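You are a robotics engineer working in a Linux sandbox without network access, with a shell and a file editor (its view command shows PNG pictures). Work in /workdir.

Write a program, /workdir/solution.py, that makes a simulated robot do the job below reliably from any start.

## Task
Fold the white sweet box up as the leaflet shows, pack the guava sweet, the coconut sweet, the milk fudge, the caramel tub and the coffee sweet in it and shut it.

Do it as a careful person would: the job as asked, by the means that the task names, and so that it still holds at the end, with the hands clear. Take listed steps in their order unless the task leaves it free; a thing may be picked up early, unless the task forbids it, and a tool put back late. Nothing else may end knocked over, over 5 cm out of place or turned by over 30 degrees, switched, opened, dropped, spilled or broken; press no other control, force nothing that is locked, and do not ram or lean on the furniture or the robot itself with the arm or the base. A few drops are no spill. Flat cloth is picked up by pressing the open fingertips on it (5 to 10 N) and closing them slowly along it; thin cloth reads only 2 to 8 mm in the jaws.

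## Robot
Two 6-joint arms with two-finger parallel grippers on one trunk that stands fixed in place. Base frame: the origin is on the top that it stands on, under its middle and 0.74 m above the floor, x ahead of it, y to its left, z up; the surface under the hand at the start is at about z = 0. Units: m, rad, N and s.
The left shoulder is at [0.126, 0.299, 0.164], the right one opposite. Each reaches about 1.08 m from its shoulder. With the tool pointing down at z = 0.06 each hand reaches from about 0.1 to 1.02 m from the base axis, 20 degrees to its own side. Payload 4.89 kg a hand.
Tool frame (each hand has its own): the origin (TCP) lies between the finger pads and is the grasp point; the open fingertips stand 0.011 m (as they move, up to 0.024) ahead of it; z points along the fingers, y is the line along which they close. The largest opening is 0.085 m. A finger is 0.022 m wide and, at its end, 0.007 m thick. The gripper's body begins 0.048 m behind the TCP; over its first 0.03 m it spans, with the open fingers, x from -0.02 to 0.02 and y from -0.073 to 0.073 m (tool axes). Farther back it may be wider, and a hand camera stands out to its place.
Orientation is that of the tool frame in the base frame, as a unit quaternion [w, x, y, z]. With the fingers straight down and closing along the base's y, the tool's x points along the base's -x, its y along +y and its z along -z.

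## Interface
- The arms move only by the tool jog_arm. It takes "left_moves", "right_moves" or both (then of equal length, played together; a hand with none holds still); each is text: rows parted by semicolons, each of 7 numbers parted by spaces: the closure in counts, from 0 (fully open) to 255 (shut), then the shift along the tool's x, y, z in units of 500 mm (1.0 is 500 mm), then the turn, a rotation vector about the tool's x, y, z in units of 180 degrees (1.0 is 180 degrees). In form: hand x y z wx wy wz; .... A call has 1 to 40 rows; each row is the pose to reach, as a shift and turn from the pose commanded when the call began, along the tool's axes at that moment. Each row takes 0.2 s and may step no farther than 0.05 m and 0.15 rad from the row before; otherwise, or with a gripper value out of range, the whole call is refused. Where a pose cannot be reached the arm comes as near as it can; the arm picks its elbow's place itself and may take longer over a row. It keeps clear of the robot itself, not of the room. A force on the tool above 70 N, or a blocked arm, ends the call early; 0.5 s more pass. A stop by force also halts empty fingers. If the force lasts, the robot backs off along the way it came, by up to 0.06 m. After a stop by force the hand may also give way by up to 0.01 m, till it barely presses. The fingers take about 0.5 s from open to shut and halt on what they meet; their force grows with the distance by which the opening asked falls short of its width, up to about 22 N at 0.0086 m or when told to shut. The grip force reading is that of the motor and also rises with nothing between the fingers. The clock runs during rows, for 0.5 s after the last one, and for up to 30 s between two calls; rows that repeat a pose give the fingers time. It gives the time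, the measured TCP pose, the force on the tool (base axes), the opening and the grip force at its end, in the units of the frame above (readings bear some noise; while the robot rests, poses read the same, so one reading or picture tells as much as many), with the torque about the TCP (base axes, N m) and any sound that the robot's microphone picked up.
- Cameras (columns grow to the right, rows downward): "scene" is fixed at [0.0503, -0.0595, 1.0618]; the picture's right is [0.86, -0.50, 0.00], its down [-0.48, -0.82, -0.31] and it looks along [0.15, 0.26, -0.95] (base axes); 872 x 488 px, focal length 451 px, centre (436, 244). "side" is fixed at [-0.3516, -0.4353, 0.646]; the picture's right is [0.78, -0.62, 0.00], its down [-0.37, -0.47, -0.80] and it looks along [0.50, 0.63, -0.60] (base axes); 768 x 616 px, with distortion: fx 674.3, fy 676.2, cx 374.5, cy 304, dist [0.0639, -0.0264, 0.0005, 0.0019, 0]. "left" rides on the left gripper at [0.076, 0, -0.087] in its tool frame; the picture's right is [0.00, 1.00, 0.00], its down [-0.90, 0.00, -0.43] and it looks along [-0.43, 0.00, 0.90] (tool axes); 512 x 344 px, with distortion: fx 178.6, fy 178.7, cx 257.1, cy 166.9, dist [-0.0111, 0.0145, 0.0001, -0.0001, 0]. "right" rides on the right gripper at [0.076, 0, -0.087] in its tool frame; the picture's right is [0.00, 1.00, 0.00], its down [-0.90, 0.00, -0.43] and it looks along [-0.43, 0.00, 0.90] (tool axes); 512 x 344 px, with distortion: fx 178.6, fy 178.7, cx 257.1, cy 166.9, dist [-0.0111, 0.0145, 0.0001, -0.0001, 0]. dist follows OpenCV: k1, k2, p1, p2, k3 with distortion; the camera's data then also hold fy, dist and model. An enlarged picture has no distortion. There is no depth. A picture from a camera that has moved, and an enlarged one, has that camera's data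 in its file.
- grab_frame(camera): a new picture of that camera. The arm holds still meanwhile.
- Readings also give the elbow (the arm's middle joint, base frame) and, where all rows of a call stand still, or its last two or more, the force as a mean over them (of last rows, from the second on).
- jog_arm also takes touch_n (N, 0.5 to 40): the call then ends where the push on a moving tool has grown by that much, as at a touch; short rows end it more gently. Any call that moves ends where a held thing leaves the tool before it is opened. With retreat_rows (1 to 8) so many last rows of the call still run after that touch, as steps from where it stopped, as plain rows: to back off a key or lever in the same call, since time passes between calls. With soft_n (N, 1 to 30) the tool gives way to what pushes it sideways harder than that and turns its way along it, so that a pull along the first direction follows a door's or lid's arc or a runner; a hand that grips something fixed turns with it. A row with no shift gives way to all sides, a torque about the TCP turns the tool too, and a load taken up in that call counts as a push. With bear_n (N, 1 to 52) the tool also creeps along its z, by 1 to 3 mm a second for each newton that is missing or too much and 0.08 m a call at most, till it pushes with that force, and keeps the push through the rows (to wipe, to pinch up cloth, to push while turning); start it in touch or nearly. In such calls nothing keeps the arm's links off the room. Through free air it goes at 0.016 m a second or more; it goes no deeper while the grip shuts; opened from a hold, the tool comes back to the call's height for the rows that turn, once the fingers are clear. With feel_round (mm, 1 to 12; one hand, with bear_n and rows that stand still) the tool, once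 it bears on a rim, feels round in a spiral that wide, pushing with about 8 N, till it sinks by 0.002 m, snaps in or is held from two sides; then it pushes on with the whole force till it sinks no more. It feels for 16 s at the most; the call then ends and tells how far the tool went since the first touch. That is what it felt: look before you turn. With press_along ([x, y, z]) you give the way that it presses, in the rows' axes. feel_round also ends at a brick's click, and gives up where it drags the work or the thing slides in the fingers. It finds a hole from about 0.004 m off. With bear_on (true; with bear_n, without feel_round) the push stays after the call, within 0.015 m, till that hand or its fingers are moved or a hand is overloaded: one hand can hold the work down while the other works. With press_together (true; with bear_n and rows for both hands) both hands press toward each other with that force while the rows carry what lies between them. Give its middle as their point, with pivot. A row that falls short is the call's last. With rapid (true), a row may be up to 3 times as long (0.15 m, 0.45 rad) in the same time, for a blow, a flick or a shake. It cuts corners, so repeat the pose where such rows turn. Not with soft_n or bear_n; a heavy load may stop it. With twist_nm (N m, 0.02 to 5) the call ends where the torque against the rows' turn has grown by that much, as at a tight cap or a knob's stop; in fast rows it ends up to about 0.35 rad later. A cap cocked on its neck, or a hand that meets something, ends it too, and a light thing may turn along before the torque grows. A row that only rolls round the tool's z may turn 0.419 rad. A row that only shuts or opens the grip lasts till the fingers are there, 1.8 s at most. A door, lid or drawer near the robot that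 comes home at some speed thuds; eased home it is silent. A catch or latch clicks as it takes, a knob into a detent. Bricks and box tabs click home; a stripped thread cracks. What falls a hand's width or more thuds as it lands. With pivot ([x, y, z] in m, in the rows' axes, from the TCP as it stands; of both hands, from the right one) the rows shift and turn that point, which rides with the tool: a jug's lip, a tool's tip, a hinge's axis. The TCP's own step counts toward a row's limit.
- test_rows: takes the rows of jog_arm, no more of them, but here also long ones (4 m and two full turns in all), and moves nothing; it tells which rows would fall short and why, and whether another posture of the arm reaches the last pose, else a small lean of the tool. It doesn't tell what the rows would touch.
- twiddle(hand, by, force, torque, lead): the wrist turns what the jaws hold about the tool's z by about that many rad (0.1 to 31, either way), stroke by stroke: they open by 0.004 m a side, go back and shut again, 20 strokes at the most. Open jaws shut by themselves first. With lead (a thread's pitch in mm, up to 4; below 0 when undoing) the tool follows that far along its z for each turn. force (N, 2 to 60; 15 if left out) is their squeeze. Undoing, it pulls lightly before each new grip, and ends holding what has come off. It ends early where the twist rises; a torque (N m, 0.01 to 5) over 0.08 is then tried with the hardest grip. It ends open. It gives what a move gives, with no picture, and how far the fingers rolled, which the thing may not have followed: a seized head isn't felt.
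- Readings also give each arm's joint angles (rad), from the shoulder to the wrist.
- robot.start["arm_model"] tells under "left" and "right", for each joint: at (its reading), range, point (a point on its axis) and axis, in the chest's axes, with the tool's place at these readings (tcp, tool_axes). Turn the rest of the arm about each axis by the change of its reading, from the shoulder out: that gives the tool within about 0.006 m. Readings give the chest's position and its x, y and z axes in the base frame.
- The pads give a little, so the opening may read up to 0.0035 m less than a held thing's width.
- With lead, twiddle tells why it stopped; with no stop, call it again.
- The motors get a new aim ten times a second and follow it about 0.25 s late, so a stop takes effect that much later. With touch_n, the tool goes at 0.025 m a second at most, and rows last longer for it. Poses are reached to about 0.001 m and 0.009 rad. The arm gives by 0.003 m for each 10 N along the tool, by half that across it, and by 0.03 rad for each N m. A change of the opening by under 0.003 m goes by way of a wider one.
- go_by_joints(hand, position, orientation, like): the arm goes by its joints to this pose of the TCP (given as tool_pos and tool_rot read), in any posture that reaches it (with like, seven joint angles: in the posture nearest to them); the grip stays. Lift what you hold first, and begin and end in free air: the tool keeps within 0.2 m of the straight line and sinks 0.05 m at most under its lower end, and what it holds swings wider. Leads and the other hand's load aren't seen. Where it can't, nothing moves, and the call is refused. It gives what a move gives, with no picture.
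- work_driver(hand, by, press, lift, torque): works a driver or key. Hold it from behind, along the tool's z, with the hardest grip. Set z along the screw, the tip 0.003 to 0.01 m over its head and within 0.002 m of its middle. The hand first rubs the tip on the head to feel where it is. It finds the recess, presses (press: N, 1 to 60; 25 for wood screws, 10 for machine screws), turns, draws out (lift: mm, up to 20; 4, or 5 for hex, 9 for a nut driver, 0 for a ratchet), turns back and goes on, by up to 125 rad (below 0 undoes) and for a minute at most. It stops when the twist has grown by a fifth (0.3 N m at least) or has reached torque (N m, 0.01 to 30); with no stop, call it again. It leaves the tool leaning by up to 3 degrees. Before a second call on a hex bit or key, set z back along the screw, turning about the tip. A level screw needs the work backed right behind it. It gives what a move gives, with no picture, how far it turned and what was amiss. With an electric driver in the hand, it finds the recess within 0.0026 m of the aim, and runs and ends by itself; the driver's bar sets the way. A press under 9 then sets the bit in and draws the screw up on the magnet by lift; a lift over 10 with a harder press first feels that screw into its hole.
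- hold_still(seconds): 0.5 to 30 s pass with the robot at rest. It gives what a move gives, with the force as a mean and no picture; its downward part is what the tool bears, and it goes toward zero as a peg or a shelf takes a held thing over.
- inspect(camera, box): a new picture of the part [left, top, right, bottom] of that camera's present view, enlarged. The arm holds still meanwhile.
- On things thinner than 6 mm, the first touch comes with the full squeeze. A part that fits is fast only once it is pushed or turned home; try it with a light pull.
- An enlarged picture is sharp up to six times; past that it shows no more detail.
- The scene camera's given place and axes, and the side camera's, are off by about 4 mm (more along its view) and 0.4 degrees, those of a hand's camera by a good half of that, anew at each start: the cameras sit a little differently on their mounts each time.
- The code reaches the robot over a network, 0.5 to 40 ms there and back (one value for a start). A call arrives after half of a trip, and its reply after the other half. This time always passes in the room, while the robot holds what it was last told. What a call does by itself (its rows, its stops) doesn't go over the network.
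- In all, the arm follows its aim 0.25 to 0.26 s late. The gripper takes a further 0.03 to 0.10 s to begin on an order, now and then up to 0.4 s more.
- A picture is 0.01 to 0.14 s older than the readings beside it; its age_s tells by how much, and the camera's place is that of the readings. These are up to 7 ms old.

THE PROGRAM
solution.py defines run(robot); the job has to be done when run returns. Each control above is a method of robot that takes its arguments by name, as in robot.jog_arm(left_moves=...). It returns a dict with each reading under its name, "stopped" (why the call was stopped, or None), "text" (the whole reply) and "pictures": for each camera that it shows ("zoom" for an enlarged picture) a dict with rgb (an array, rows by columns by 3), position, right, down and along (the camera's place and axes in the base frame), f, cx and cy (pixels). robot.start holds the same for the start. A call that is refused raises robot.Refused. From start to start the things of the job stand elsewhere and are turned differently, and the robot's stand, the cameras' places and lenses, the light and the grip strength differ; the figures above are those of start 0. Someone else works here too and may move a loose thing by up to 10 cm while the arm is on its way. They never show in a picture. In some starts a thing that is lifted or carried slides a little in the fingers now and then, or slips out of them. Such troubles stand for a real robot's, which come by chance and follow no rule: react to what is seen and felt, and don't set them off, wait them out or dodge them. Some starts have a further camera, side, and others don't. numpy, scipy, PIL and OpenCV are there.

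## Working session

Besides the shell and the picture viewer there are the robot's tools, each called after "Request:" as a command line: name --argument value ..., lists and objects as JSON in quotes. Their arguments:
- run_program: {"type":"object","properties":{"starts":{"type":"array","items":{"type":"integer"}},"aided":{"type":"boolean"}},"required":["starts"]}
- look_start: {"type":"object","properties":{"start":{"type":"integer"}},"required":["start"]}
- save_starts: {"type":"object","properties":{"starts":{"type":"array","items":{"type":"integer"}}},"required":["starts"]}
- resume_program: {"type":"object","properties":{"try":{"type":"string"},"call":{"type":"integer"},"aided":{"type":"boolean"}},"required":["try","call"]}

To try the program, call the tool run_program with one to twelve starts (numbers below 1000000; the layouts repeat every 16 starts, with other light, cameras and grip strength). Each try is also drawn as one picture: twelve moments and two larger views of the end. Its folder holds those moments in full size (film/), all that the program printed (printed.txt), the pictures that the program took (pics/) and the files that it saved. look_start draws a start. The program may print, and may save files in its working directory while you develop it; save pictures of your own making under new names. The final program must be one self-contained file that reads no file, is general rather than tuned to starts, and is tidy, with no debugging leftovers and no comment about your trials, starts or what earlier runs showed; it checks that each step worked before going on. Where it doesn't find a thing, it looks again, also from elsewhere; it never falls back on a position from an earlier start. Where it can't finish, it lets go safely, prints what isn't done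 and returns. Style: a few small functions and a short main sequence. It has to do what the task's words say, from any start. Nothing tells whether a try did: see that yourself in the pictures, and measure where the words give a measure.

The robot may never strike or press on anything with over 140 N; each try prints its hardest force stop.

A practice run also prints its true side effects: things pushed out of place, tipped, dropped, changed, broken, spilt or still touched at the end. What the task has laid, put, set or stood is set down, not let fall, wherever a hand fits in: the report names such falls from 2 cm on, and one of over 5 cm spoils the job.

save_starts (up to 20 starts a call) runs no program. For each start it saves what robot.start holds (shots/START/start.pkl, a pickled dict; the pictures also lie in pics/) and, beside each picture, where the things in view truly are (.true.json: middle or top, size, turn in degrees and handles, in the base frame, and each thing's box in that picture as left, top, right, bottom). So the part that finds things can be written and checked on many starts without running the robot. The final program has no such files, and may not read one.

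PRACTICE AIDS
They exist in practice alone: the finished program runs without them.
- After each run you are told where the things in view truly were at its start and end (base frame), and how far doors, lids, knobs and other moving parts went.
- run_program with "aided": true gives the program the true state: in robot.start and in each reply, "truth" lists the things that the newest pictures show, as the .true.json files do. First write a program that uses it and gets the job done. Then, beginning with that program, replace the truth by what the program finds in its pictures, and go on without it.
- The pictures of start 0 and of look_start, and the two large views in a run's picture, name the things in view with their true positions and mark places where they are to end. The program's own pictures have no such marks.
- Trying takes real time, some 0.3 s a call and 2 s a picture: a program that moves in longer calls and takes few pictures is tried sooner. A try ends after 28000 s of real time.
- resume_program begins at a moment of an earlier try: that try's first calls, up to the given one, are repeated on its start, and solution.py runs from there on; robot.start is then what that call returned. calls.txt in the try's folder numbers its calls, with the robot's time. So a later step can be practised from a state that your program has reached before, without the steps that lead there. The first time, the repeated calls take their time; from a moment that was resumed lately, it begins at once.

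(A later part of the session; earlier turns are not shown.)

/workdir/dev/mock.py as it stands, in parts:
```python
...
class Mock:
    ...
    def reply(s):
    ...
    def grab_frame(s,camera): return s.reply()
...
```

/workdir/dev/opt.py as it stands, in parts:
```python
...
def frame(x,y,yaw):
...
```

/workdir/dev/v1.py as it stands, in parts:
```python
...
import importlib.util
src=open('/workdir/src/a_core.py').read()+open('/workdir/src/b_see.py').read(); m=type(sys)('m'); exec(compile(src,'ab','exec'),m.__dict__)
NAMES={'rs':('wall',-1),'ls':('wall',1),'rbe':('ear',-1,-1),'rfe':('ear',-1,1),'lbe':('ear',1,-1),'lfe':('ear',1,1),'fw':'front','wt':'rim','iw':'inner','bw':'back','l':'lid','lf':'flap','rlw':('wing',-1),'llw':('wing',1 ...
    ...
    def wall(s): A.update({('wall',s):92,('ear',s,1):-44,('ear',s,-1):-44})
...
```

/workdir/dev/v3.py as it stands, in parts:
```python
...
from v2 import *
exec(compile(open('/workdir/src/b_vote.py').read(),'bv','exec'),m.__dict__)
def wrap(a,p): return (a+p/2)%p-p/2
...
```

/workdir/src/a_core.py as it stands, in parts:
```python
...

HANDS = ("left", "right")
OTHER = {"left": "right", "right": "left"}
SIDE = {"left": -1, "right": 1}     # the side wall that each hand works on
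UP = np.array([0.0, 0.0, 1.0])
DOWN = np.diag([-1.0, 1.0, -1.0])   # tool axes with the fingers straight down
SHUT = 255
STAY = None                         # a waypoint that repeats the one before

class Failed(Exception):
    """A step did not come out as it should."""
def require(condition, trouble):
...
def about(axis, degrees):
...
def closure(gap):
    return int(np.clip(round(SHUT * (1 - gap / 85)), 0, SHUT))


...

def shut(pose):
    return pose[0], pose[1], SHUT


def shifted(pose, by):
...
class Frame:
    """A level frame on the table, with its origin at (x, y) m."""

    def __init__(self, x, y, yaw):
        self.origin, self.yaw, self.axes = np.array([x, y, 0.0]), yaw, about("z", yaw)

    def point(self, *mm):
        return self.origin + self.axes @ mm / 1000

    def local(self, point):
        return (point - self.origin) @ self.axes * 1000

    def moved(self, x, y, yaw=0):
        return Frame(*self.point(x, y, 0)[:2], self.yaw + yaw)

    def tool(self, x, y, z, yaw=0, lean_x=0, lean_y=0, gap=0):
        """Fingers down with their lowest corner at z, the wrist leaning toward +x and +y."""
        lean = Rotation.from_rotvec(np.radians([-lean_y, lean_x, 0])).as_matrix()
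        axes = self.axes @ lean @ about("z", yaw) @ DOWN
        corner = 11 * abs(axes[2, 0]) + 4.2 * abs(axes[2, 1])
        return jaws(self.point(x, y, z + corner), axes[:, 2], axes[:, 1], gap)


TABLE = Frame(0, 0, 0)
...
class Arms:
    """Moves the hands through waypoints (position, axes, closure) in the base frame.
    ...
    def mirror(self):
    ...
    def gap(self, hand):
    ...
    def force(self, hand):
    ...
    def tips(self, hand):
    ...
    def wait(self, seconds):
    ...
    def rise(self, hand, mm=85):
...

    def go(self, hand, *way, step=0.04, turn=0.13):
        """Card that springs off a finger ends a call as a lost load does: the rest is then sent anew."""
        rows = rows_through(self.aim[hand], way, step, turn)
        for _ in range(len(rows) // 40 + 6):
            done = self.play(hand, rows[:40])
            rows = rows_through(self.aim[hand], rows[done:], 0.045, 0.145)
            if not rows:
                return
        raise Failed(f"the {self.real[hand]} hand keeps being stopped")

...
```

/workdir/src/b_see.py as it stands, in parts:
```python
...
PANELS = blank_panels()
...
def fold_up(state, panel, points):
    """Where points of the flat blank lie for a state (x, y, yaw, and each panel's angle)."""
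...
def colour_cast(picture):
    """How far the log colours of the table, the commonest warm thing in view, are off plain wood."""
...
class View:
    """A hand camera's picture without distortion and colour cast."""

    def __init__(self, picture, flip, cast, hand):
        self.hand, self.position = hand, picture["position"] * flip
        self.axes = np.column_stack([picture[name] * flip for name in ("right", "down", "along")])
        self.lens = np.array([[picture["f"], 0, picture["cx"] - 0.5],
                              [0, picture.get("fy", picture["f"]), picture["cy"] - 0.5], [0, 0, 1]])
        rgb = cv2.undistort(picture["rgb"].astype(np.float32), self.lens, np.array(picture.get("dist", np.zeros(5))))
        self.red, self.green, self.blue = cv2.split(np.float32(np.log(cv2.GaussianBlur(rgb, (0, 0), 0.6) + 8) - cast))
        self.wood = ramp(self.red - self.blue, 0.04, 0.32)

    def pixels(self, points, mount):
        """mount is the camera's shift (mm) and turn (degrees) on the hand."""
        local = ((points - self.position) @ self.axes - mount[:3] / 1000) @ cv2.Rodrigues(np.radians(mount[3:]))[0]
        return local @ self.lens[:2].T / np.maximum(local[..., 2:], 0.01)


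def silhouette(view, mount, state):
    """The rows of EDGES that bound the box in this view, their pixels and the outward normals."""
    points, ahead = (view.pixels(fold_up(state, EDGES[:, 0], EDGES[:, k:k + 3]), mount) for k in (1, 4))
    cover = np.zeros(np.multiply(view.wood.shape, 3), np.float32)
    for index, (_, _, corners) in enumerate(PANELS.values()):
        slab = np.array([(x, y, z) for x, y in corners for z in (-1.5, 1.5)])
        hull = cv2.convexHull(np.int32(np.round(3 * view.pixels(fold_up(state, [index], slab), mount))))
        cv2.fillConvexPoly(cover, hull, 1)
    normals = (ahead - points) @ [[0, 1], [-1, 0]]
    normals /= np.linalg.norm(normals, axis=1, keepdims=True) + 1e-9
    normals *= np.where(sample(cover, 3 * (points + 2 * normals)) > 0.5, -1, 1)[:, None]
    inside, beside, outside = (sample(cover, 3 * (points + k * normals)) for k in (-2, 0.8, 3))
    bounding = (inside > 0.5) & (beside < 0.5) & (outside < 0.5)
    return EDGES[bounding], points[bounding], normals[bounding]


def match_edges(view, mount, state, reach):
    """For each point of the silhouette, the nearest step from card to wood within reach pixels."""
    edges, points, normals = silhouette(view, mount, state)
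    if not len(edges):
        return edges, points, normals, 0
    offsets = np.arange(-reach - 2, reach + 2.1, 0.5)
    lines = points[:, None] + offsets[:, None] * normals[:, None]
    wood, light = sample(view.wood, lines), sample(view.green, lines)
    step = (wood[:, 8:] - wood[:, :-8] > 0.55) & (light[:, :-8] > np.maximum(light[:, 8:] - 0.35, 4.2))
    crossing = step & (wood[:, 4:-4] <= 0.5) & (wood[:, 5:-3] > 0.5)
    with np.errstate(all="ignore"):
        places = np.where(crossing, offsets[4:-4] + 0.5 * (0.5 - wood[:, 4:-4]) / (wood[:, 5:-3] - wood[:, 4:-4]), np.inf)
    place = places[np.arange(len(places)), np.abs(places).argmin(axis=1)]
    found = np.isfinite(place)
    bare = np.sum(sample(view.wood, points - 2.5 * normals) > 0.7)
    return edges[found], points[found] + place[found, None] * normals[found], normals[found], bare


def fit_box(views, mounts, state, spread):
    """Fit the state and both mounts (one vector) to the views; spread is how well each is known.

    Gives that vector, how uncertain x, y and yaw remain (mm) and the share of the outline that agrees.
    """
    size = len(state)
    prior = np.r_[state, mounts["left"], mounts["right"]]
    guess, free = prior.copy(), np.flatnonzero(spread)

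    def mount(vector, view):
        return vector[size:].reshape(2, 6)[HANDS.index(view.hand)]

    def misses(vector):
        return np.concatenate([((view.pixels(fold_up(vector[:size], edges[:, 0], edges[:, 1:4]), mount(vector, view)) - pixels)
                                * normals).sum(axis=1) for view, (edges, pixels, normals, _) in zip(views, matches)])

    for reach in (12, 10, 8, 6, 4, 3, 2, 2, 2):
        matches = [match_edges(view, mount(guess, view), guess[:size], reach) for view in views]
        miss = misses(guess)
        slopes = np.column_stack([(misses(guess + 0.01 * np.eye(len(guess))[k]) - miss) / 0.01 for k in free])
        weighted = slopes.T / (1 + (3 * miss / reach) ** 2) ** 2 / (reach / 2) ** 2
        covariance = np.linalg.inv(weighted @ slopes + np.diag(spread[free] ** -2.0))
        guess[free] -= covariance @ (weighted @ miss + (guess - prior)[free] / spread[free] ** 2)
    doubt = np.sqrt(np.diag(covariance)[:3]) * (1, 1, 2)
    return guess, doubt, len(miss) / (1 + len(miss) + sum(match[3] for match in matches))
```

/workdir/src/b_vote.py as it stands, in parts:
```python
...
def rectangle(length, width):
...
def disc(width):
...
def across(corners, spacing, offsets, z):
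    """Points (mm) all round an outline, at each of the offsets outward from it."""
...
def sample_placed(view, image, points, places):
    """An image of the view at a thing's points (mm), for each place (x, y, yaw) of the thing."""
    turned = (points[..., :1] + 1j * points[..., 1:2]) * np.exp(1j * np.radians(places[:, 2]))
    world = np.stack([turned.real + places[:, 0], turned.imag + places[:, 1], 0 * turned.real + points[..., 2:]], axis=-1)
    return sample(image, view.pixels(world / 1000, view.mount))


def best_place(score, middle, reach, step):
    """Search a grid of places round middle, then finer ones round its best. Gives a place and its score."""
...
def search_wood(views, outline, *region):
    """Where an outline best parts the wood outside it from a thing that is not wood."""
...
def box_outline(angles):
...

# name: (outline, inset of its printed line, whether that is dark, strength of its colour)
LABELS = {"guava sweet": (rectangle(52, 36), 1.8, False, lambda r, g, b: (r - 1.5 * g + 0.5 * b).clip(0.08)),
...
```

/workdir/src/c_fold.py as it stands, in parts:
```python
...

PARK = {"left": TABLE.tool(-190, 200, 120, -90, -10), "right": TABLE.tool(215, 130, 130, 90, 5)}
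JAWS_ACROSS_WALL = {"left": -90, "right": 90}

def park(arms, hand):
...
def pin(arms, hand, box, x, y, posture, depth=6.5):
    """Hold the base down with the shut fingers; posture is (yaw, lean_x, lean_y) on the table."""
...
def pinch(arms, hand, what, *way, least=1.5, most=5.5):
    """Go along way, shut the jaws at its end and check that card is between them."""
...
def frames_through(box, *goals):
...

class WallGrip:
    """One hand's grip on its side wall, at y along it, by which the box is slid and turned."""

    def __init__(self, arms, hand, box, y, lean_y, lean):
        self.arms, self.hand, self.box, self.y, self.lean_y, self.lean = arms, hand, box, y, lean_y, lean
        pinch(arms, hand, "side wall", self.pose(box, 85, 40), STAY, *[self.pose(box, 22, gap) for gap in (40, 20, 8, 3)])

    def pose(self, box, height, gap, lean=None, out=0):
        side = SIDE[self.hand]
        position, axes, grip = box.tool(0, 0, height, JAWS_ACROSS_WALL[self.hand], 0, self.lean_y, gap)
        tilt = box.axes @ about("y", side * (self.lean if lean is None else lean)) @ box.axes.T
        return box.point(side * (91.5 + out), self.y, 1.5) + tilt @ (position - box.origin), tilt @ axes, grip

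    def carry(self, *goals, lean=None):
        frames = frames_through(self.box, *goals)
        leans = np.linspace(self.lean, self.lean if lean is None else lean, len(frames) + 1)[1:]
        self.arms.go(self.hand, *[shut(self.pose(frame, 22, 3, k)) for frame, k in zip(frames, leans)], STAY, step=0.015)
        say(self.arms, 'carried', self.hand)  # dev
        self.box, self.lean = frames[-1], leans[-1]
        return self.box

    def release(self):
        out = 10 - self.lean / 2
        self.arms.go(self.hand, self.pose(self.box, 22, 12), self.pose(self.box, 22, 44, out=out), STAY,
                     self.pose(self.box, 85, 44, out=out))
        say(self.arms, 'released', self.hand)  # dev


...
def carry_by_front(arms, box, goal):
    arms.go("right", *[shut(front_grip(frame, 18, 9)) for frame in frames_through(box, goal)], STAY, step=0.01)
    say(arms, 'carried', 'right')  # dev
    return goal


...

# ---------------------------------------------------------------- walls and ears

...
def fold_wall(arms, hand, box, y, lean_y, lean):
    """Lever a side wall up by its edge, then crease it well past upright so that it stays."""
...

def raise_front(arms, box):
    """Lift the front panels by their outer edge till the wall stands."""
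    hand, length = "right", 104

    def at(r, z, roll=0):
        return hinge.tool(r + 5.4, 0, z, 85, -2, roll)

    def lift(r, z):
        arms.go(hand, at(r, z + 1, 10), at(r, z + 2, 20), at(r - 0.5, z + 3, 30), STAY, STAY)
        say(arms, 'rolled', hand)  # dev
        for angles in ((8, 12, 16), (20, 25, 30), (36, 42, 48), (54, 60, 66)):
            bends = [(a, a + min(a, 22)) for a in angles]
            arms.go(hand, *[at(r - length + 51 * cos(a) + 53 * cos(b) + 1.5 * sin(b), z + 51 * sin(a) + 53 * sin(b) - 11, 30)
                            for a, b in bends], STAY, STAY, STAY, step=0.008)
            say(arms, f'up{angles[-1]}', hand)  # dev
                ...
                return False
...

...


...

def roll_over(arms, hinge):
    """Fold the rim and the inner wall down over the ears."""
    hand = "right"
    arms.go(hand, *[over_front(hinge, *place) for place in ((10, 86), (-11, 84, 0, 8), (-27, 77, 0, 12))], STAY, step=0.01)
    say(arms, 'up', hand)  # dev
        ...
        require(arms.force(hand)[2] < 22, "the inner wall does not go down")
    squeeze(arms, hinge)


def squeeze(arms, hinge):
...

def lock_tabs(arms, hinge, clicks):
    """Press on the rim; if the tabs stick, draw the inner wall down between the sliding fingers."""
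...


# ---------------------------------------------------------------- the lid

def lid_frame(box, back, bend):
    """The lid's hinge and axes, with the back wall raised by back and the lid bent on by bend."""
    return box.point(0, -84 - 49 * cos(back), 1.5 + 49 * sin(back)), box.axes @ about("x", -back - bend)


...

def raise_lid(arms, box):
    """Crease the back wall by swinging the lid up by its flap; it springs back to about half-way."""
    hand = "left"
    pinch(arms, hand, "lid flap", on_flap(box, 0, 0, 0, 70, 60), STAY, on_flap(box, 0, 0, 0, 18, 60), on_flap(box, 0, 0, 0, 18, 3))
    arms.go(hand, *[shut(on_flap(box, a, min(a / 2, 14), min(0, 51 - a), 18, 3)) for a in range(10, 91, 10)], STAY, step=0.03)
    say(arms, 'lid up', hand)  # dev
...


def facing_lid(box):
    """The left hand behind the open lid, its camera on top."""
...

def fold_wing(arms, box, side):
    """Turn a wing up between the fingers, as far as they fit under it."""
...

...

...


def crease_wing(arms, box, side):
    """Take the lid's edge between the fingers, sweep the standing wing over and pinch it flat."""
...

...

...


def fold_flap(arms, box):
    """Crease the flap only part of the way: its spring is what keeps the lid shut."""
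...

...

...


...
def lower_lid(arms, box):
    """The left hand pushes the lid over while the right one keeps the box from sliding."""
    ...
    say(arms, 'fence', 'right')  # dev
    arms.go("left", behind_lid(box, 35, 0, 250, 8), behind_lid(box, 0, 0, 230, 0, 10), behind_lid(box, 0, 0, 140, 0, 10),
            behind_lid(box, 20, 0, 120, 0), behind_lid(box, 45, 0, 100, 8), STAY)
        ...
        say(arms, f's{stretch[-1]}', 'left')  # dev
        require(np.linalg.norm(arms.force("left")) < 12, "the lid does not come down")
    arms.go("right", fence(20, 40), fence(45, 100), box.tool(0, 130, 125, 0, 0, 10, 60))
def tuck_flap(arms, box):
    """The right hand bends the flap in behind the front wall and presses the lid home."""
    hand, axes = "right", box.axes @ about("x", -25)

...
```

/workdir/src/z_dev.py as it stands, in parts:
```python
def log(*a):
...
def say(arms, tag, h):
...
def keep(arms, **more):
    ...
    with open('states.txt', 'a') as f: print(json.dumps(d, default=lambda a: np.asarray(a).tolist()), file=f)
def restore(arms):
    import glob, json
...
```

```bash
cd /workdir && mkdir -p old && cp -r src old/src_aided && python3 - <<'E'
import re
# ---- b_see: mounts live in the views
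s=open('src/b_see.py').read()
s=s.replace('''    """A hand camera's picture without distortion and colour cast."""

    def __init__(self, picture, flip, cast, hand):
        self.hand, self.position = hand, picture["position"] * flip
''','''    """A picture without distortion and colour cast; mount is its camera's shift (mm) and turn."""

    def __init__(self, picture, flip, cast, hand=None, mount=np.zeros(6)):
        self.hand, self.mount, self.position = hand, mount, picture["position"] * flip
''')
s=s.replace('''    def pixels(self, points, mount):
        """mount is the camera's shift (mm) and turn (degrees) on the hand."""
        local = ((points - self.position) @ self.axes - mount[:3] / 1000) @ cv2.Rodrigues(np.radians(mount[3:]))[0]
''','''    def pixels(self, points):
        local = ((points - self.position) @ self.axes - self.mount[:3] / 1000) @ cv2.Rodrigues(np.radians(self.mount[3:]))[0]
''')
s=s.replace("def silhouette(view, mount, state):","def silhouette(view, state):").replace("EDGES[:, k:k + 3]), mount) for","EDGES[:, k:k + 3])) for").replace("fold_up(state, [index], slab), mount)","fold_up(state, [index], slab))")
s=s.replace("def match_edges(view, mount, state, reach):","def match_edges(view, state, reach):").replace("silhouette(view, mount, state)","silhouette(view, state)")
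s=s[:s.index("def fit_box")]+'''def fit_box(views, state, spread, mount_spread=np.zeros(6)):
    """Fit the state and the views' mounts to the views; the spreads say how well they are known.

    Gives the state, or None if it stays uncertain or much of its outline lies on bare wood.
    """
    size, mounts = len(state), {view.hand: view.mount for view in views}
    prior, spread = np.hstack([state, *mounts.values()]), np.hstack([spread, *[mount_spread] * len(mounts)])
    guess, free = prior.copy(), np.flatnonzero(spread)

    def misses(vector):
        for view in views:
            view.mount = vector[size:].reshape(-1, 6)[list(mounts).index(view.hand)]
        return np.concatenate([((view.pixels(fold_up(vector[:size], edges[:, 0], edges[:, 1:4])) - pixels) * normals).sum(axis=1)
                               for view, (edges, pixels, normals, _) in zip(views, matches)])

    for reach in (12, 10, 8, 6, 4, 3, 2, 2, 2):
        matches = [match_edges(view, guess[:size], reach) for view in views]
        miss = misses(guess)
        slopes = np.column_stack([(misses(guess + 0.01 * np.eye(len(guess))[k]) - miss) / 0.01 for k in free])
        weighted = slopes.T / (1 + (3 * miss / reach) ** 2) ** 2 / (reach / 2) ** 2
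        covariance = np.linalg.inv(weighted @ slopes + np.diag(spread[free] ** -2.0))
        guess[free] -= covariance @ (weighted @ miss + (guess - prior)[free] / spread[free] ** 2)
        miss = misses(guess)
    doubt = np.max(np.sqrt(np.diag(covariance)[:3]) * (1, 1, 2))
    agreement = len(miss) / (1 + len(miss) + sum(match[3] for match in matches))
    FIT[:] = doubt, agreement, len(miss)  # dev
    return guess[:size] if doubt < 2 and agreement > 0.8 else None
'''
open('src/b_see.py','w').write(s)
s=open('src/b_vote.py').read()
s=s.replace("view.pixels(world / 1000, view.mount)","view.pixels(world / 1000)")
s=s[:s.index("# name: (outline")]+'''# name: (outline, printed line, strength of its colour from the log colours)
LABELS = {"guava sweet": (rectangle(52, 36), rectangle(47.8, 32), lambda r, g, b: (r - 1.5 * g + 0.5 * b).clip(0.08)),
          "coconut sweet": (disc(48), disc(40.7), lambda r, g, b: np.minimum(r, b)),
          "milk fudge": (rectangle(44, 44), rectangle(40, 38), lambda r, g, b: (np.minimum(r, g) - b).clip(0.27)),
          "caramel tub": (disc(48), disc(40.7), lambda r, g, b: (b - np.maximum(r, g)).clip(0.05)),
          "coffee sweet": (rectangle(54, 34), rectangle(49.2, 29), lambda r, g, b: (g - np.maximum(r, b)).clip(0.02))}
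DARK_PRINT = ("coconut sweet", "milk fudge")


def search_sweet(view, name, top, near, reach):
    """Where round the frame near a sweet's colour best ends at its outline, with its line inside.

    Gives a frame whose x is the long axis, turned toward -y if it has a choice, and a score up to 2.
    """
    outline, line, colour = LABELS[name]
    strength, light = colour(view.red, view.green, view.blue), view.green * (1 if name in DARK_PRINT else -1)
    edge, line = across(outline, 10, (-6, -2, 2, 4), top - 8), across(line, 5, (-1.6, 0, 1.6), top)

    def score(places):
        deep, inside, outside, clear = sample_placed(view, strength, edge, places)
        before, on, beyond = sample_placed(view, light, line, places)
        contrasts = (deep - clear) / 0.1, (inside - outside) / 0.4, (np.minimum(before, beyond) - on).clip(0) / 0.06
        return np.dot((0.6, 0.4, 1), [np.nan_to_num(np.tanh(contrast)).mean(axis=0) for contrast in contrasts])

    turn = 0 if len(outline) > 4 else 45 if np.ptp(np.ptp(outline, axis=0)) == 0 else 90
    (x, y, yaw), best = best_place(score, (*near.place[:2], -90), (*reach, turn), (6, 6, 15) if turn else (3, 3, 1))
    return Frame(x, y, yaw), best
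'''
open('src/b_vote.py','w').write(s)
E
grep -n "Frame(" src/*.py | grep -v d_main0
```

```text
src/a_core.py:80:        return Frame(*self.point(x, y, 0)[:2], self.yaw + yaw)
src/a_core.py:90:TABLE = Frame(0, 0, 0)
src/b_vote.py:77:    return Frame(x, y, yaw), best
src/c_fold.py:16:    spot = Frame(*box.point(x, y, 0)[:2], 0)
src/c_fold.py:36:        frames += [Frame(*(box.origin + (goal.origin - box.origin) * k)[:2], box.yaw + (goal.yaw - box.yaw) * k)
```

```bash
cd /workdir && python3 - <<'E'
s=open('src/a_core.py').read()
s=s.replace('''    """A level frame on the table, with its origin at (x, y) m."""

    def __init__(self, x, y, yaw):
        self.origin, self.yaw, self.axes = np.array([x, y, 0.0]), yaw, about("z", yaw)
''','''    """A level frame on the table. Its origin and the points that it gives are in m."""

    def __init__(self, x, y, yaw):
        self.x, self.y, self.yaw, self.place = x, y, yaw, np.array([x, y, yaw], float)
        self.origin, self.axes = np.array([x, y, 0]) / 1000, about("z", yaw)
''')
s=s.replace('''        return Frame(*self.point(x, y, 0)[:2], self.yaw + yaw)
''','''        return Frame(*self.point(x, y, 0)[:2] * 1000, self.yaw + yaw)

    def distance(self, other):
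        return np.hypot(self.x - other.x, self.y - other.y)
''')
s=s.replace('''def shut(pose):
    return pose[0], pose[1], SHUT
''','''def opened(pose, gap):
    return pose[0], pose[1], closure(gap)


def shut(pose):
    return opened(pose, 0)
''')
s=s.replace('''SHUT = 255
''','').replace("round(SHUT * (1 - gap / 85)), 0, SHUT)","round(255 * (1 - gap / 85)), 0, 255)")
s=s.replace('''HANDS = ("left", "right")
OTHER = {"left": "right", "right": "left"}
SIDE = {"left": -1, "right": 1}     #''','''HANDS = LEFT, RIGHT = "left", "right"
OTHER = {LEFT: RIGHT, RIGHT: LEFT}
SIDE = {LEFT: -1, RIGHT: 1}         #''')
s=s.replace('''    def go(self, hand, *way, step''','''    def withdraw(self, hand):
        """Let go, and draw the hand back along its fingers."""
        pose = opened(self.goal[hand], self.gap(hand) + 20)
        self.go(hand, *[shifted(pose, -pose[1][:, 2] * mm / 1000) for mm in (3, 3, 3, 85)], step=0.02)

    def go(self, hand, *way, step''')
open('src/a_core.py','w').write(s)

s=open('src/c_fold.py').read()
s=s.replace('{"left": TABLE','{LEFT: TABLE').replace('"right": TABLE','RIGHT: TABLE').replace('{"left": -90, "right": 90}','{LEFT: -90, RIGHT: 90}')
s=s.replace("spot = Frame(*box.point(x, y, 0)[:2], 0)","spot = box.moved(x, y, -box.yaw)")
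s=s.replace('''        frames += [Frame(*(box.origin + (goal.origin - box.origin) * k)[:2], box.yaw + (goal.yaw - box.yaw) * k)
                   for k in np.arange(1, count + 1) / count]
''','''        frames += [Frame(*place) for place in np.linspace(box.place, goal.place, count + 1)[1:]]
''')
a=s.index("class WallGrip:"); b=s.index("# ---------------------------------------------------------------- walls and ears")
s=s[:a]+'''def carry_by_wall(arms, hand, box, goals, y, lean_y, leans):
    """Slide and turn the box by a side wall, gripped at y; leans are the wall's at first and at last."""
    side, frames = SIDE[hand], frames_through(box, *goals)

    def at(frame, lean, height, gap, out=0):
        position, axes, grip = frame.tool(0, 0, height, JAWS_ACROSS_WALL[hand], 0, lean_y, gap)
        tilt = frame.axes @ about("y", side * lean) @ frame.axes.T
        return frame.point(side * (91.5 + out), y, 1.5) + tilt @ (position - frame.origin), tilt @ axes, grip

    pinch(arms, hand, "side wall", at(box, leans[0], 85, 40), STAY, *[at(box, leans[0], 22, gap) for gap in (40, 20, 8, 3)])
    arms.go(hand, *[shut(at(frame, lean, 22, 3)) for frame, lean in zip(frames, np.linspace(*leans, len(frames) + 1)[1:])],
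            STAY, step=0.015)
    say(arms, 'carried', hand)  # dev
    end, out = (goals[-1], leans[1]), 10 - leans[1] / 2
    arms.go(hand, at(*end, 22, 12), at(*end, 22, 44, out), STAY, at(*end, 85, 44, out))


def carry_by_front(arms, hand, box, goals):
    def at(frame, height, gap):
        return frame.tool(40, 81, height, 180, 20, 0, gap)

    pinch(arms, hand, "front wall", at(box, 80, 40), STAY, *[at(box, 18, gap) for gap in (40, 16, 9)], least=7, most=12)
    arms.go(hand, *[shut(at(frame, 18, 9)) for frame in frames_through(box, *goals)], STAY, step=0.01)
    say(arms, 'carried', hand)  # dev
    arms.go(hand, at(goals[-1], 18, 36), STAY, at(goals[-1], 80, 36))


'''+s[b:]
s=s.replace('''def raise_front(arms, box):
    """Lift the front panels by their outer edge till the wall stands."""
    hand, length = "right", 104
''','''def raise_front(arms, hand, box):
    """Lift the front panels by their outer edge till the wall stands."""
    length = 104
''')
for n in ('roll_over','squeeze'):
    s=s.replace(f"def {n}(arms, hinge):",f"def {n}(arms, hand, hinge):")
s=s.replace("    squeeze(arms, hinge)\n","    squeeze(arms, hand, hinge)\n").replace("def lock_tabs(arms, hinge, clicks):","def lock_tabs(arms, hand, hinge, clicks):")
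for n in ('raise_lid','fold_wing','crease_wing','fold_flap'):
    s=s.replace(f"def {n}(arms, box",f"def {n}(arms, hand, box")
s=s.replace('    hand = "right"\n','').replace('    hand = "left"\n\n','').replace('    hand = "left"\n','')
s=s.replace('hand, axes = "right", box','hand, axes = RIGHT, box').replace('go("right"','go(RIGHT').replace('go("left"','go(LEFT').replace('force("left")','force(LEFT)')
s=s.replace('''

def lid_frame(''','''

def lid_frame(''')
s=s.replace('''# ---------------------------------------------------------------- the lid
''','''def fold_front(arms, hand, box):
    hinge, clicks = box.moved(12, 84, 90), arms.heard.count("click")
    raise_front(arms, hand, box)
    roll_over(arms, hand, hinge)
    lock_tabs(arms, hand, hinge, clicks)


# ---------------------------------------------------------------- the lid
''')
open('src/c_fold.py','w').write(s)
E
cat > src/b_watch.py <<'E'


# ---------------------------------------------------------------- keeping track

LOOK = {LEFT: TABLE.tool(-100, 195, 140, -90, -15), RIGHT: TABLE.tool(165, 190, 140, 90, 15)}
ELSEWHERE = np.array([(0, 0, 0), (0, 0, 0.05), (0, -0.03, 0.07)])       # shifts of a pose for further looks


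class Eyes:
    """Looks with the hand cameras, and keeps where the box and the board lie and how the box is folded."""

    def __init__(self, arms):
        self.arms, self.box, self.board = arms, None, None
        self.angles = dict.fromkeys(PANELS, 0)
        self.casts, self.mounts = {}, {hand: np.zeros(6) for hand in HANDS}

    def view(self, hand, pose):
        self.arms.go(hand, pose, STAY)
        camera = self.arms.real[hand]
        picture = self.arms.robot.grab_frame(camera=camera)["pictures"][camera]
        snapped(self.arms, camera, self.angles)  # dev
        cast = self.casts.setdefault(camera, colour_cast(picture))
        return View(picture, self.arms.flip, cast, hand, self.mounts[hand])

    def fit(self, views, mount_spread=np.zeros(6), play=2.5):
        """Fit the box to the views from its last place, or else from the best place round that."""
        angles = np.array(list(self.angles.values()))
        spread = np.r_[50, 50, 20, np.where(angles, play, 0)]
        state = fit_box(views, np.r_[self.box.place, angles], spread, mount_spread)
        if state is None:
            log('   searching', FIT)  # dev
            place, _ = search_wood(views, box_outline(angles), self.box.place, (120, 120, 32), (10, 10, 4))
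            state = fit_box(views, np.r_[place, angles], spread, mount_spread)
        if state is not None:
            self.box = Frame(*state[:3])
        fitted(self.arms, state)  # dev
        return state

    def find_box(self, hand, pose=None):
        for shift in ELSEWHERE:
            if self.fit([self.view(hand, shifted(pose or LOOK[hand], shift))]) is not None:
                return self.box
        raise Failed("the box is not to be seen")

    def guide(self, hand, action, *arguments, pose=None):
        """Let the hand act on the box; if that fails it draws back, looks again and repeats it."""
        for _ in range(2):
            try:
                return action(self.arms, hand, self.box, *arguments)
            except Failed as trouble:
                print(f"Trying again: {trouble}.")
                log('RETRY', trouble)  # dev
                self.arms.withdraw(hand)
                self.find_box(hand, pose)
        return action(self.arms, hand, self.box, *arguments)
E
cat > src/d_pack.py <<'E'


# ---------------------------------------------------------------- the sweets

# name: (width in the jaws, place in the box, lean of the wrist that clears the walls and the other arm)
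SWEETS = {"guava sweet": (36, (-30, 30), 20), "coconut sweet": (48, (-52, -31), 20), "milk fudge": (44, (0, -31), 10),
          "caramel tub": (48, (52, -31), 0), "coffee sweet": (34, (30, 30), 20)}
OVER_BOX = TABLE.tool(190, 200, 150, -90, 20)
BOX_FLOOR, BOARD_TOP, SWEET_HEIGHT = 3, 9, 17.5


def floor_under(eyes, sweet):
    if np.all(np.abs(eyes.box.local(sweet.origin)[:2]) < (92, 84)):
        return BOX_FLOOR
    return BOARD_TOP if np.all(np.abs(eyes.board.local(sweet.origin)[:2]) < (52, 236)) else 0


def lean_for(name, sweet):
    return SWEETS[name][2] if sweet.y < 400 else 20


def round_sweet(name, frame, z, lean, wider=0):
    """The hand whose fingers end at z once they hold the sweet, with its jaws wider open than that."""
    width = SWEETS[name][0]
    return opened(frame.tool(0, 0, z, 0, lean, 0, width), width + wider)


def close_in(eyes, name, sweet):
    """Come down over a sweet, and follow it if it has moved. Gives its frame, or None if it is lost."""
    arms, high = eyes.arms, True
    for _ in range(8):
        height = 100 if high else 38
        view = eyes.view(RIGHT, round_sweet(name, sweet, height, lean_for(name, sweet), 18))
        seen, score = search_sweet(view, name, floor_under(eyes, sweet) + SWEET_HEIGHT, sweet, (108, 108))
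        spotted(arms, name, height, seen, score)  # dev
        there = score > 1.05 and seen.distance(sweet) < 10
        if there and not high:
            return seen
        if not high:
            arms.rise(RIGHT, 62)
        elif score <= 1.05:
            return None
        sweet, high = seen if score > 1.05 else sweet, not there
    return None


def find_sweet(eyes, name):
    """Look along the board from several places and into the box, and close in on what is seen."""
    board, box = eyes.board, eyes.box
    searches = [(board.moved(0, y, -90).tool(0, 0, 200, 0, 20, 0, 85), board, (110, 250)) for y in (-50, -170, 50)]
    searches.insert(1, (box.moved(0, 20).tool(0, 0, 130, 0, 20, 0, 85), box, (66, 72)))
    for pose, middle, reach in searches:
        top = floor_under(eyes, middle) + SWEET_HEIGHT
        sweet, score = search_sweet(eyes.view(RIGHT, pose), name, top, middle, reach)
        spotted(eyes.arms, name, 'far', sweet, score)  # dev
        sweet = close_in(eyes, name, sweet) if score > 0.65 else None
        if sweet:
            return sweet
    raise Failed(f"the {name} is not to be seen")


def pick_up(arms, name, sweet, floor, lean):
    width = SWEETS[name][0]
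    for z in (floor + 19, floor + 9, floor + 4):
        arms.go(RIGHT, round_sweet(name, sweet, z, lean, 16), STAY)
        require(arms.force(RIGHT)[2] < 4, f"a finger meets something beside the {name}")
    pinch(arms, RIGHT, name, round_sweet(name, sweet, floor + 4, lean, 4), STAY, least=width - 4, most=width + 3)
    arms.go(RIGHT, shut(round_sweet(name, sweet, 75, lean)), STAY)
    require(arms.gap(RIGHT) > width - 4, f"the {name} has slipped out")


def set_down(arms, eyes, name, slot, lean):
    """Carry the sweet over its place, allow for how it sits in the jaws, and lower it till it rests."""
    view = eyes.view(RIGHT, shut(round_sweet(name, slot, 75, lean)))
    require(arms.gap(RIGHT) > SWEETS[name][0] - 4, f"the {name} has slipped out")
    held, score = search_sweet(view, name, 71 + SWEET_HEIGHT, slot, (12, 12))
    spotted(arms, name, 'held', held, score)  # dev
    aim = slot.moved(-slot.local(held.origin)[0], 0) if score > 0.8 else slot
    arms.go(RIGHT, shut(round_sweet(name, aim, 60, lean)))
    for z in (21, 14, 11, 8.5, 6.5):
        arms.go(RIGHT, shut(round_sweet(name, aim, z, lean)), STAY, STAY, step=0.02)
        if arms.force(RIGHT)[2] > 2:
            break
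    say(arms, f'down {z}', RIGHT)  # dev
    arms.go(RIGHT, round_sweet(name, aim, z + 1, lean, 7), STAY, STAY, round_sweet(name, aim, 60, lean, 7))


def lies_in(eyes, name, slot, lean):
    view = eyes.view(RIGHT, round_sweet(name, slot, 95, lean, 7))
    sweet, score = search_sweet(view, name, BOX_FLOOR + SWEET_HEIGHT, slot, (15, 15))
    spotted(eyes.arms, name, 'laid', sweet, score)  # dev
    return score > 0.9 and sweet.distance(slot) < 8


def pack(arms, eyes, name):
    for _ in range(6):
        slot = eyes.find_box(RIGHT, OVER_BOX).moved(*SWEETS[name][1])
        sweet = find_sweet(eyes, name)
        if sweet.distance(slot) < 8:
            return arms.rise(RIGHT)
        lean = lean_for(name, sweet)
        try:
            pick_up(arms, name, sweet, floor_under(eyes, sweet), lean)
            set_down(arms, eyes, name, slot, lean)
        except Failed as trouble:
            print(f"Trying again: {trouble}.")
            log('RETRY', trouble)  # dev
            arms.withdraw(RIGHT)
            continue
        if lies_in(eyes, name, slot, lean):
            return None
    raise Failed(f"the {name} does not get into the box")
E
cat > src/e_main.py <<'E'


# ---------------------------------------------------------------- the job

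SURVEY = {LEFT: TABLE.tool(300, 200, 250, 0, 20), RIGHT: TABLE.tool(300, -200, 250, 0, 20)}
CALIBRATION = [(LEFT, TABLE.tool(130, 200, 170)), (LEFT, TABLE.tool(0, 190, 150, -60, -10)), (LEFT, LOOK[LEFT]),
               (RIGHT, TABLE.tool(220, 150, 170, 0, 15)), (RIGHT, TABLE.tool(160, 200, 150, 160, 15)), (RIGHT, LOOK[RIGHT])]

# where and how a hand holds the base down, so that the other hand and the panels pass it
PIN_FIRST_WALL = 30, -25, (160, 24, -10)
PIN_SECOND_WALL = -35, 12, (-25, -25, 0)
PIN_EARS = 48, 25, (180, 27, -5)
PIN_FRONT = -10, -66, (-88, -37, 0)
PIN_LID = 10, 15, (180, 20, 0), 11


def clear_of_board(eyes, reach, most=30):
    """The x for the box at which what stands out by reach mm stays off the board."""
    board = eyes.board
    edge = board.x - 36 - np.tan(np.radians(board.yaw)) * np.clip(np.array([50, 350]) - board.y, -220, 220)
    return min(most, edge.min() - reach)


def front_leftward(box):
    """The base's frame, by half a turn about if its front points to the right."""
    return box.moved(0, 0, -180 * (box.yaw > 90))


def hold(arms, eyes, hand, spot, pose=None):
    """Pin the base with one hand, and see with the other that the finger stands where it should."""
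    for _ in range(3):
        eyes.guide(hand, lambda arms, hand, box: pin(arms, hand, front_leftward(box), *spot))
        box = front_leftward(eyes.find_box(OTHER[hand], pose))
        if np.linalg.norm(box.local(arms.tips(hand))[:2] - spot[:2]) < 15:
            return
        arms.rise(hand)
    raise Failed("the box does not stay under the finger")


def carry(eyes, hand, action, goals, *grip, pose=None):
    """Carry the box through goals till it is seen at the last one."""
    for _ in range(3):
        eyes.guide(hand, action, goals, *grip, pose=pose)
        eyes.box, goals = goals[-1], goals[-1:]
        box = eyes.find_box(hand, pose)
        if box.distance(goals[0]) < 10 and abs(box.yaw - goals[0].yaw) < 5:
            return
    raise Failed("the box does not come to its place")


def survey(arms, eyes):
    """Find the blank and the board. The work is done on the left, so a blank on the right is seen mirrored."""
    for hand in sorted(HANDS, key=lambda hand: abs(arms.pose(hand)[0][1])):
        arms.go(hand, SURVEY[hand])
    scene = arms.robot.start["pictures"]["scene"]
    views = [View(scene, arms.flip, colour_cast(scene))]
    for shift in ELSEWHERE:
        views += [eyes.view(hand, shifted(SURVEY[hand], shift)) for hand in HANDS]
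        blank, blank_score = search_wood(views, box_outline(eyes.angles.values()), (80, 0, 90), (120, 300, 180), (12, 12, 5))
        board, board_score = search_wood(views, across(rectangle(72, 440), 25, (-7, 7), 9), (300, 0, 0), (120, 350, 30), (10, 15, 3))
        log('survey', blank.round(), round(blank_score, 3), board.round(), round(board_score, 2))  # dev
        if blank_score > 0.07 and board_score > 0.35:
            break
    else:
        raise Failed("the blank and the board are not to be seen")
    if blank[1] < 0:
        arms.mirror()
        blank, board = blank * (1, -1, -1) + (0, 0, 180), board * (1, -1, -1)
    eyes.box, eyes.board = Frame(*blank), Frame(*board)


def calibrate(arms, eyes):
    """Find how the cameras sit on the hands, from the blank seen from six sides."""
    for _ in range(3):
        views = [eyes.view(hand, pose) for hand, pose in CALIBRATION]
        if eyes.fit(views, np.repeat((2, 0.25), 3)) is not None:
            eyes.mounts = {view.hand: view.mount for view in views}
            return park(arms, LEFT)
        arms.go(RIGHT, SURVEY[RIGHT])
    raise Failed("the blank does not look as it should")


def bring_blank(arms, eyes):
    """Drag the blank to where both hands reach it, and hold it there."""
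    for _ in range(10):
        box = front_leftward(eyes.box)
        goal = Frame(min(box.x, clear_of_board(eyes, 178)), 190 + 1.2 * box.yaw, 0)
        if box.distance(goal) < 8:
            hold(arms, eyes, RIGHT, PIN_FIRST_WALL)
            if eyes.box.distance(goal) < 15:
                return
        else:
            eyes.guide(RIGHT, lambda arms, hand, box: drag(arms, hand, front_leftward(box), goal))
            eyes.box = Frame(goal.x, goal.y, eyes.box.yaw)
        arms.rise(RIGHT)
        eyes.find_box(RIGHT)
    raise Failed("the blank does not come to its place")


def drag(arms, hand, box, goal):
    pin(arms, hand, box, *PIN_FIRST_WALL, depth=1)
    arms.go(hand, shifted(arms.goal[hand], 1.25 * (goal.origin - box.origin)), STAY, step=0.012)     # the finger slips a little


def fold_near_wall(arms, eyes):
    """Fold the wall on the left hand's side while the right hand holds the base, then let that go."""
    side = 1 if eyes.box.yaw > 90 else -1
    eyes.guide(LEFT, lambda arms, hand, box: fold_wall(arms, hand, front_leftward(box), 27, -13, 8))
    eyes.angles.update({("wall", side): 92, ("ear", side, -1): -44, ("ear", side, 1): -44})
    park(arms, RIGHT)


def turn_blank(arms, eyes):
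    """Give a blank that lies the wrong way round half a turn, by its first wall."""
    arms.go(RIGHT, TABLE.tool(300, -50, 200, 90))
    eyes.find_box(LEFT)
    x, end = clear_of_board(eyes, 218, 0), Frame(clear_of_board(eyes, 178), 195, 180)
    goals = [Frame(x, 235, 30), Frame(x, 235, 140), end]
    eyes.guide(LEFT, lambda arms, hand, box: carry_by_wall(arms, hand, front_leftward(box), goals, 0, 0, (3, 3)))
    eyes.box = end.moved(0, 0, -180)
    arms.go(LEFT, TABLE.tool(100, 150, 170, 30), TABLE.tool(-100, 170, 170, -60), PARK[LEFT])
    arms.go(RIGHT, PARK[RIGHT])
    eyes.find_box(RIGHT)


def fold_side_walls(arms, eyes):
    bring_blank(arms, eyes)
    if eyes.box.yaw > 90:
        fold_near_wall(arms, eyes)
        turn_blank(arms, eyes)
        hold(arms, eyes, RIGHT, PIN_FIRST_WALL)
    fold_near_wall(arms, eyes)
    eyes.find_box(LEFT)
    carry(eyes, LEFT, carry_by_wall, [Frame(clear_of_board(eyes, 178), 174, 0)], -18, -10, (6, 1))
    hold(arms, eyes, LEFT, PIN_SECOND_WALL)
    if not eyes.angles["wall", 1]:
        eyes.guide(RIGHT, fold_wall, -45, 0, 3)
        eyes.angles.update({("wall", 1): 92, ("ear", 1, -1): -44, ("ear", 1, 1): -44})
        eyes.find_box(RIGHT)


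def turn_in_ear(eyes, hand, end, lean_y, lean_out):
    eyes.guide(hand, fold_ear, end, lean_y, lean_out)
    eyes.angles.update({("wall", SIDE[hand]): 90, ("ear", SIDE[hand], end): 92})


def fold_ears(arms, eyes):
    """Three ears are reached as the box lies; for the fourth it is turned with its front ahead."""
    turn_in_ear(eyes, RIGHT, -1, 0, 12)
    park(arms, LEFT)
    eyes.find_box(RIGHT)
    hold(arms, eyes, RIGHT, PIN_EARS)
    turn_in_ear(eyes, LEFT, -1, 10, 15)
    eyes.find_box(LEFT)
    turn_in_ear(eyes, LEFT, 1, -17, 15)
    arms.go(LEFT, PARK[LEFT], TABLE.tool(-250, 330, 150, -90, -10))
    arms.rise(RIGHT)
    eyes.find_box(RIGHT)
    way = (178, 20, 195, -15), (218, 0, 195, -45), (218, 10, 195, -70), (218, 30, 205, -90)
    carry(eyes, RIGHT, carry_by_wall, [Frame(clear_of_board(eyes, reach, x), y, yaw) for reach, x, y, yaw in way], 35, 8, (3, 2))
    hold(arms, eyes, LEFT, PIN_FRONT)
    turn_in_ear(eyes, RIGHT, 1, 10, 10)


def fold_front_wall(arms, eyes):
    fold_front(arms, RIGHT, eyes.find_box(RIGHT))
    eyes.angles.update(front=90, rim=90, inner=90)
    arms.rise(LEFT, 90)
    arms.go(LEFT, TABLE.tool(-200, 215, 150, -90, -45), TABLE.tool(-330, 205, 100, -90, -70))


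def fold_lid(arms, eyes):
    eyes.find_box(RIGHT)
    carry(eyes, RIGHT, carry_by_front, [Frame(30, 205, -92)])
    behind = facing_lid(eyes.box)
    hold(arms, eyes, RIGHT, PIN_LID, behind)
    eyes.guide(LEFT, raise_lid, pose=behind)
    eyes.angles.update(back=37, lid=5, flap=-12)
    for side in (-1, 1):
        eyes.find_box(LEFT, behind)
        eyes.guide(LEFT, fold_wing, side, pose=behind)
        crease_wing(arms, LEFT, eyes.box, side)
        eyes.angles["wing", side] = 100
    eyes.find_box(LEFT, behind)
    eyes.guide(LEFT, fold_flap, pose=behind)
    eyes.angles.update(flap=55)
    arms.go(LEFT, TABLE.tool(-280, 200, 260, -90, -70))
    arms.rise(RIGHT)


def pack_sweets(arms, eyes):
    eyes.find_box(RIGHT)
    carry(eyes, RIGHT, carry_by_front, [Frame(clear_of_board(eyes, 112, 78), 195, -90)])
    for name in SWEETS:
        pack(arms, eyes, name)


def shut_lid(arms, eyes):
    box = eyes.find_box(RIGHT, OVER_BOX)
    lower_lid(arms, box)
    tuck_flap(arms, box)
    arms.wait(3)
    eyes.angles.update(back=88, lid=92, flap=88)
    state = eyes.fit([eyes.view(RIGHT, OVER_BOX)], play=8)
    log('shut', None if state is None else state[7:10].round(1))  # dev
    say(arms, 'end', RIGHT)  # dev


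STEPS = [("find the blank", survey), ("calibrate the hand cameras", calibrate), ("fold the side walls", fold_side_walls),
         ("fold the ears", fold_ears), ("fold the front wall", fold_front_wall), ("fold the lid", fold_lid),
         ("pack the sweets", pack_sweets), ("shut the box", shut_lid)]


def let_go(arms):
    for hand in HANDS:
        try:
            if arms.tips(hand)[2] < 0.25:
                arms.withdraw(hand)
        except (Failed, arms.robot.Refused) as trouble:
            print(f"The {arms.real[hand]} hand is not clear: {trouble}.")


def run(robot):
    arms = Arms(robot)
    eyes = Eyes(arms)
    for index, (_, step) in enumerate(STEPS):
        try:
            if skipped(arms, eyes, index): continue  # dev
            step(arms, eyes)
        except (Failed, robot.Refused) as trouble:
            log('FAILED', trouble); say(arms, 'end', LEFT); say(arms, 'end', RIGHT)  # dev
            let_go(arms)
            print(f"Stopped: {trouble}. Not done: {', '.join(what for what, _ in STEPS[index:])}.")
            return
    print("The box is folded, packed and shut.")
E
cat src/z_dev.py | head -3
```

```text
def log(*a):
```

```bash
cd /workdir && head -8 runs/054_start4/calls.txt | cut -c1-150; python3 - <<'E'
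s=open('src/z_dev.py').read()
s=s[:s.index("def restore(")]+'''RESUME = {}
def restore(arms):
    import glob, json
    L = arms.now
    if L['time'] <= 0: return
    for f in sorted(glob.glob('/workdir/runs/*/states.txt'))[::-1]:
        m = [r for r in map(json.loads, open(f)) if 'aim' in r and 'time' in r and abs(r['time'] - L['time']) < 0.3 and all(np.abs(np.array(r[h + '_tool_pos']) - L[h + '_tool_pos']).max() < 5e-4 for h in HANDS)]
        m = [r for r in m if 'step' in r] or m
        if m:
            m = m[-1]; un = lambda v: (np.array(v[0]), np.array(v[1]), v[2])
            if m.get('flip', [1, 1])[1] < 0: arms.mirror()
            arms.goal = {h: un(v) for h, v in m['goal'].items()}
            arms.aim = {h: arms.goal[h] if m['same'][h] else un(v) for h, v in m['aim'].items()}
            RESUME.update(m); log('restored', f, m.get('step')); return
    log('NOT restored')
FIT = [0, 0, 0]; KNOWN = {}
def dump(eyes):
    return dict(box=eyes.box and eyes.box.place, board=eyes.board and eyes.board.place, angles=list(eyes.angles.values()), casts=eyes.casts, mounts=eyes.mounts)
def undump(eyes, d):
    eyes.box, eyes.board = Frame(*d['box']), Frame(*d['board']); eyes.angles = dict(zip(PANELS, d['angles']))
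    eyes.casts = {k: np.array(v) for k, v in d['casts'].items()}; eyes.mounts = {k: np.array(v) for k, v in d['mounts'].items()}
def mark(arms, eyes, step):
    log(f"[{arms.now['time']:.1f}] STEP {step}"); keep(arms, step=step, eyes=dump(eyes))
def skipped(arms, eyes, index):
    if RESUME:
        if index < int(RESUME['step']): return True
        undump(eyes, RESUME['eyes']); RESUME.clear()
    mark(arms, eyes, index); return False
def snapped(arms, camera, angles, reply=None):
    import sys
    f = sys._getframe(2); names = []
    while f and f.f_code.co_name != 'run': names.append(f.f_code.co_name); f = f.f_back
    for t in (reply or {}).get('truth') or []: KNOWN[t['name']] = t
    KNOWN['tag'] = '/'.join(n for n in names[::-1] if n not in ('find_box', '<listcomp>'))
    keep(arms, tag=KNOWN['tag'], cam=camera, angles=list(angles.values()), truth=(reply or {}).get('truth'))
def fitted(arms, state):
    t = KNOWN.get('white sweet box'); e = ''
    if t and state is not None:
        e = state[:3] - [*(np.array(t['centre']) * arms.flip * 1000)[:2], t['yaw'] - 180 if arms.flip[1] > 0 else -t['yaw']]; e[2] = (e[2] + 180) % 360 - 180; e = f'err {e.round(1).tolist()}'
    log(f"[{arms.now['time']:.1f}] see {KNOWN.get('tag')} {None if state is None else state[:3].round().astype(int).tolist()} d{FIT[0]:.1f} q{FIT[1]:.2f} n{FIT[2]} {e}".replace(', ', ','))
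def spotted(arms, name, how, seen, score):
    t = KNOWN.get(name); e = f"err {(seen.place[:2] - (np.array(t['centre']) * arms.flip * 1000)[:2]).round(1).tolist()} z{t['centre'][2]} t{t.get('tilt')}" if t else ''
    log(f"[{arms.now['time']:.1f}] spot {name[:4]} {how} {seen.place.round().astype(int).tolist()} s{score:.2f} {e}".replace(', ', ','))
'''
open('src/z_dev.py','w').write(s)
s=open('src/b_watch.py').read()
s=s.replace('''        picture = self.arms.robot.grab_frame(camera=camera)["pictures"][camera]
        snapped(self.arms, camera, self.angles)  # dev
''','''        reply = self.arms.robot.grab_frame(camera=camera)
        snapped(self.arms, camera, self.angles, reply)  # dev
        picture = reply["pictures"][camera]
''')
open('src/b_watch.py','w').write(s)
E
git status 2>/dev/null | head -1; mv src/d_main0.py old/; cat > exp.sh <<'E'
#!/bin/bash
cd /workdir; cat src/a_core.py src/b_see.py src/b_vote.py src/b_watch.py src/c_fold.py src/d_pack.py src/e_main.py src/z_dev.py $1 > solution.py; python3 -m py_compile solution.py && echo built
E
cat > final.sh <<'E'
#!/bin/bash
cd /workdir; cat src/a_core.py src/b_see.py src/b_vote.py src/b_watch.py src/c_fold.py src/d_pack.py src/e_main.py | grep -v '# dev$' > solution.py; python3 -m py_compile solution.py && wc -l solution.py
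E
chmod +x final.sh; ./exp.sh; python3 -m pyflakes solution.py 2>&1 | head
```

```text
1 2.2 s jog_arm
2 4.5 s jog_arm
3 4.5 s grab_frame
4 4.6 s grab_frame
5 6.3 s jog_arm
6 6.3 s grab_frame
7 8.8 s jog_arm
8 8.9 s grab_frame
built
python3.13: No module named pyflakes
```

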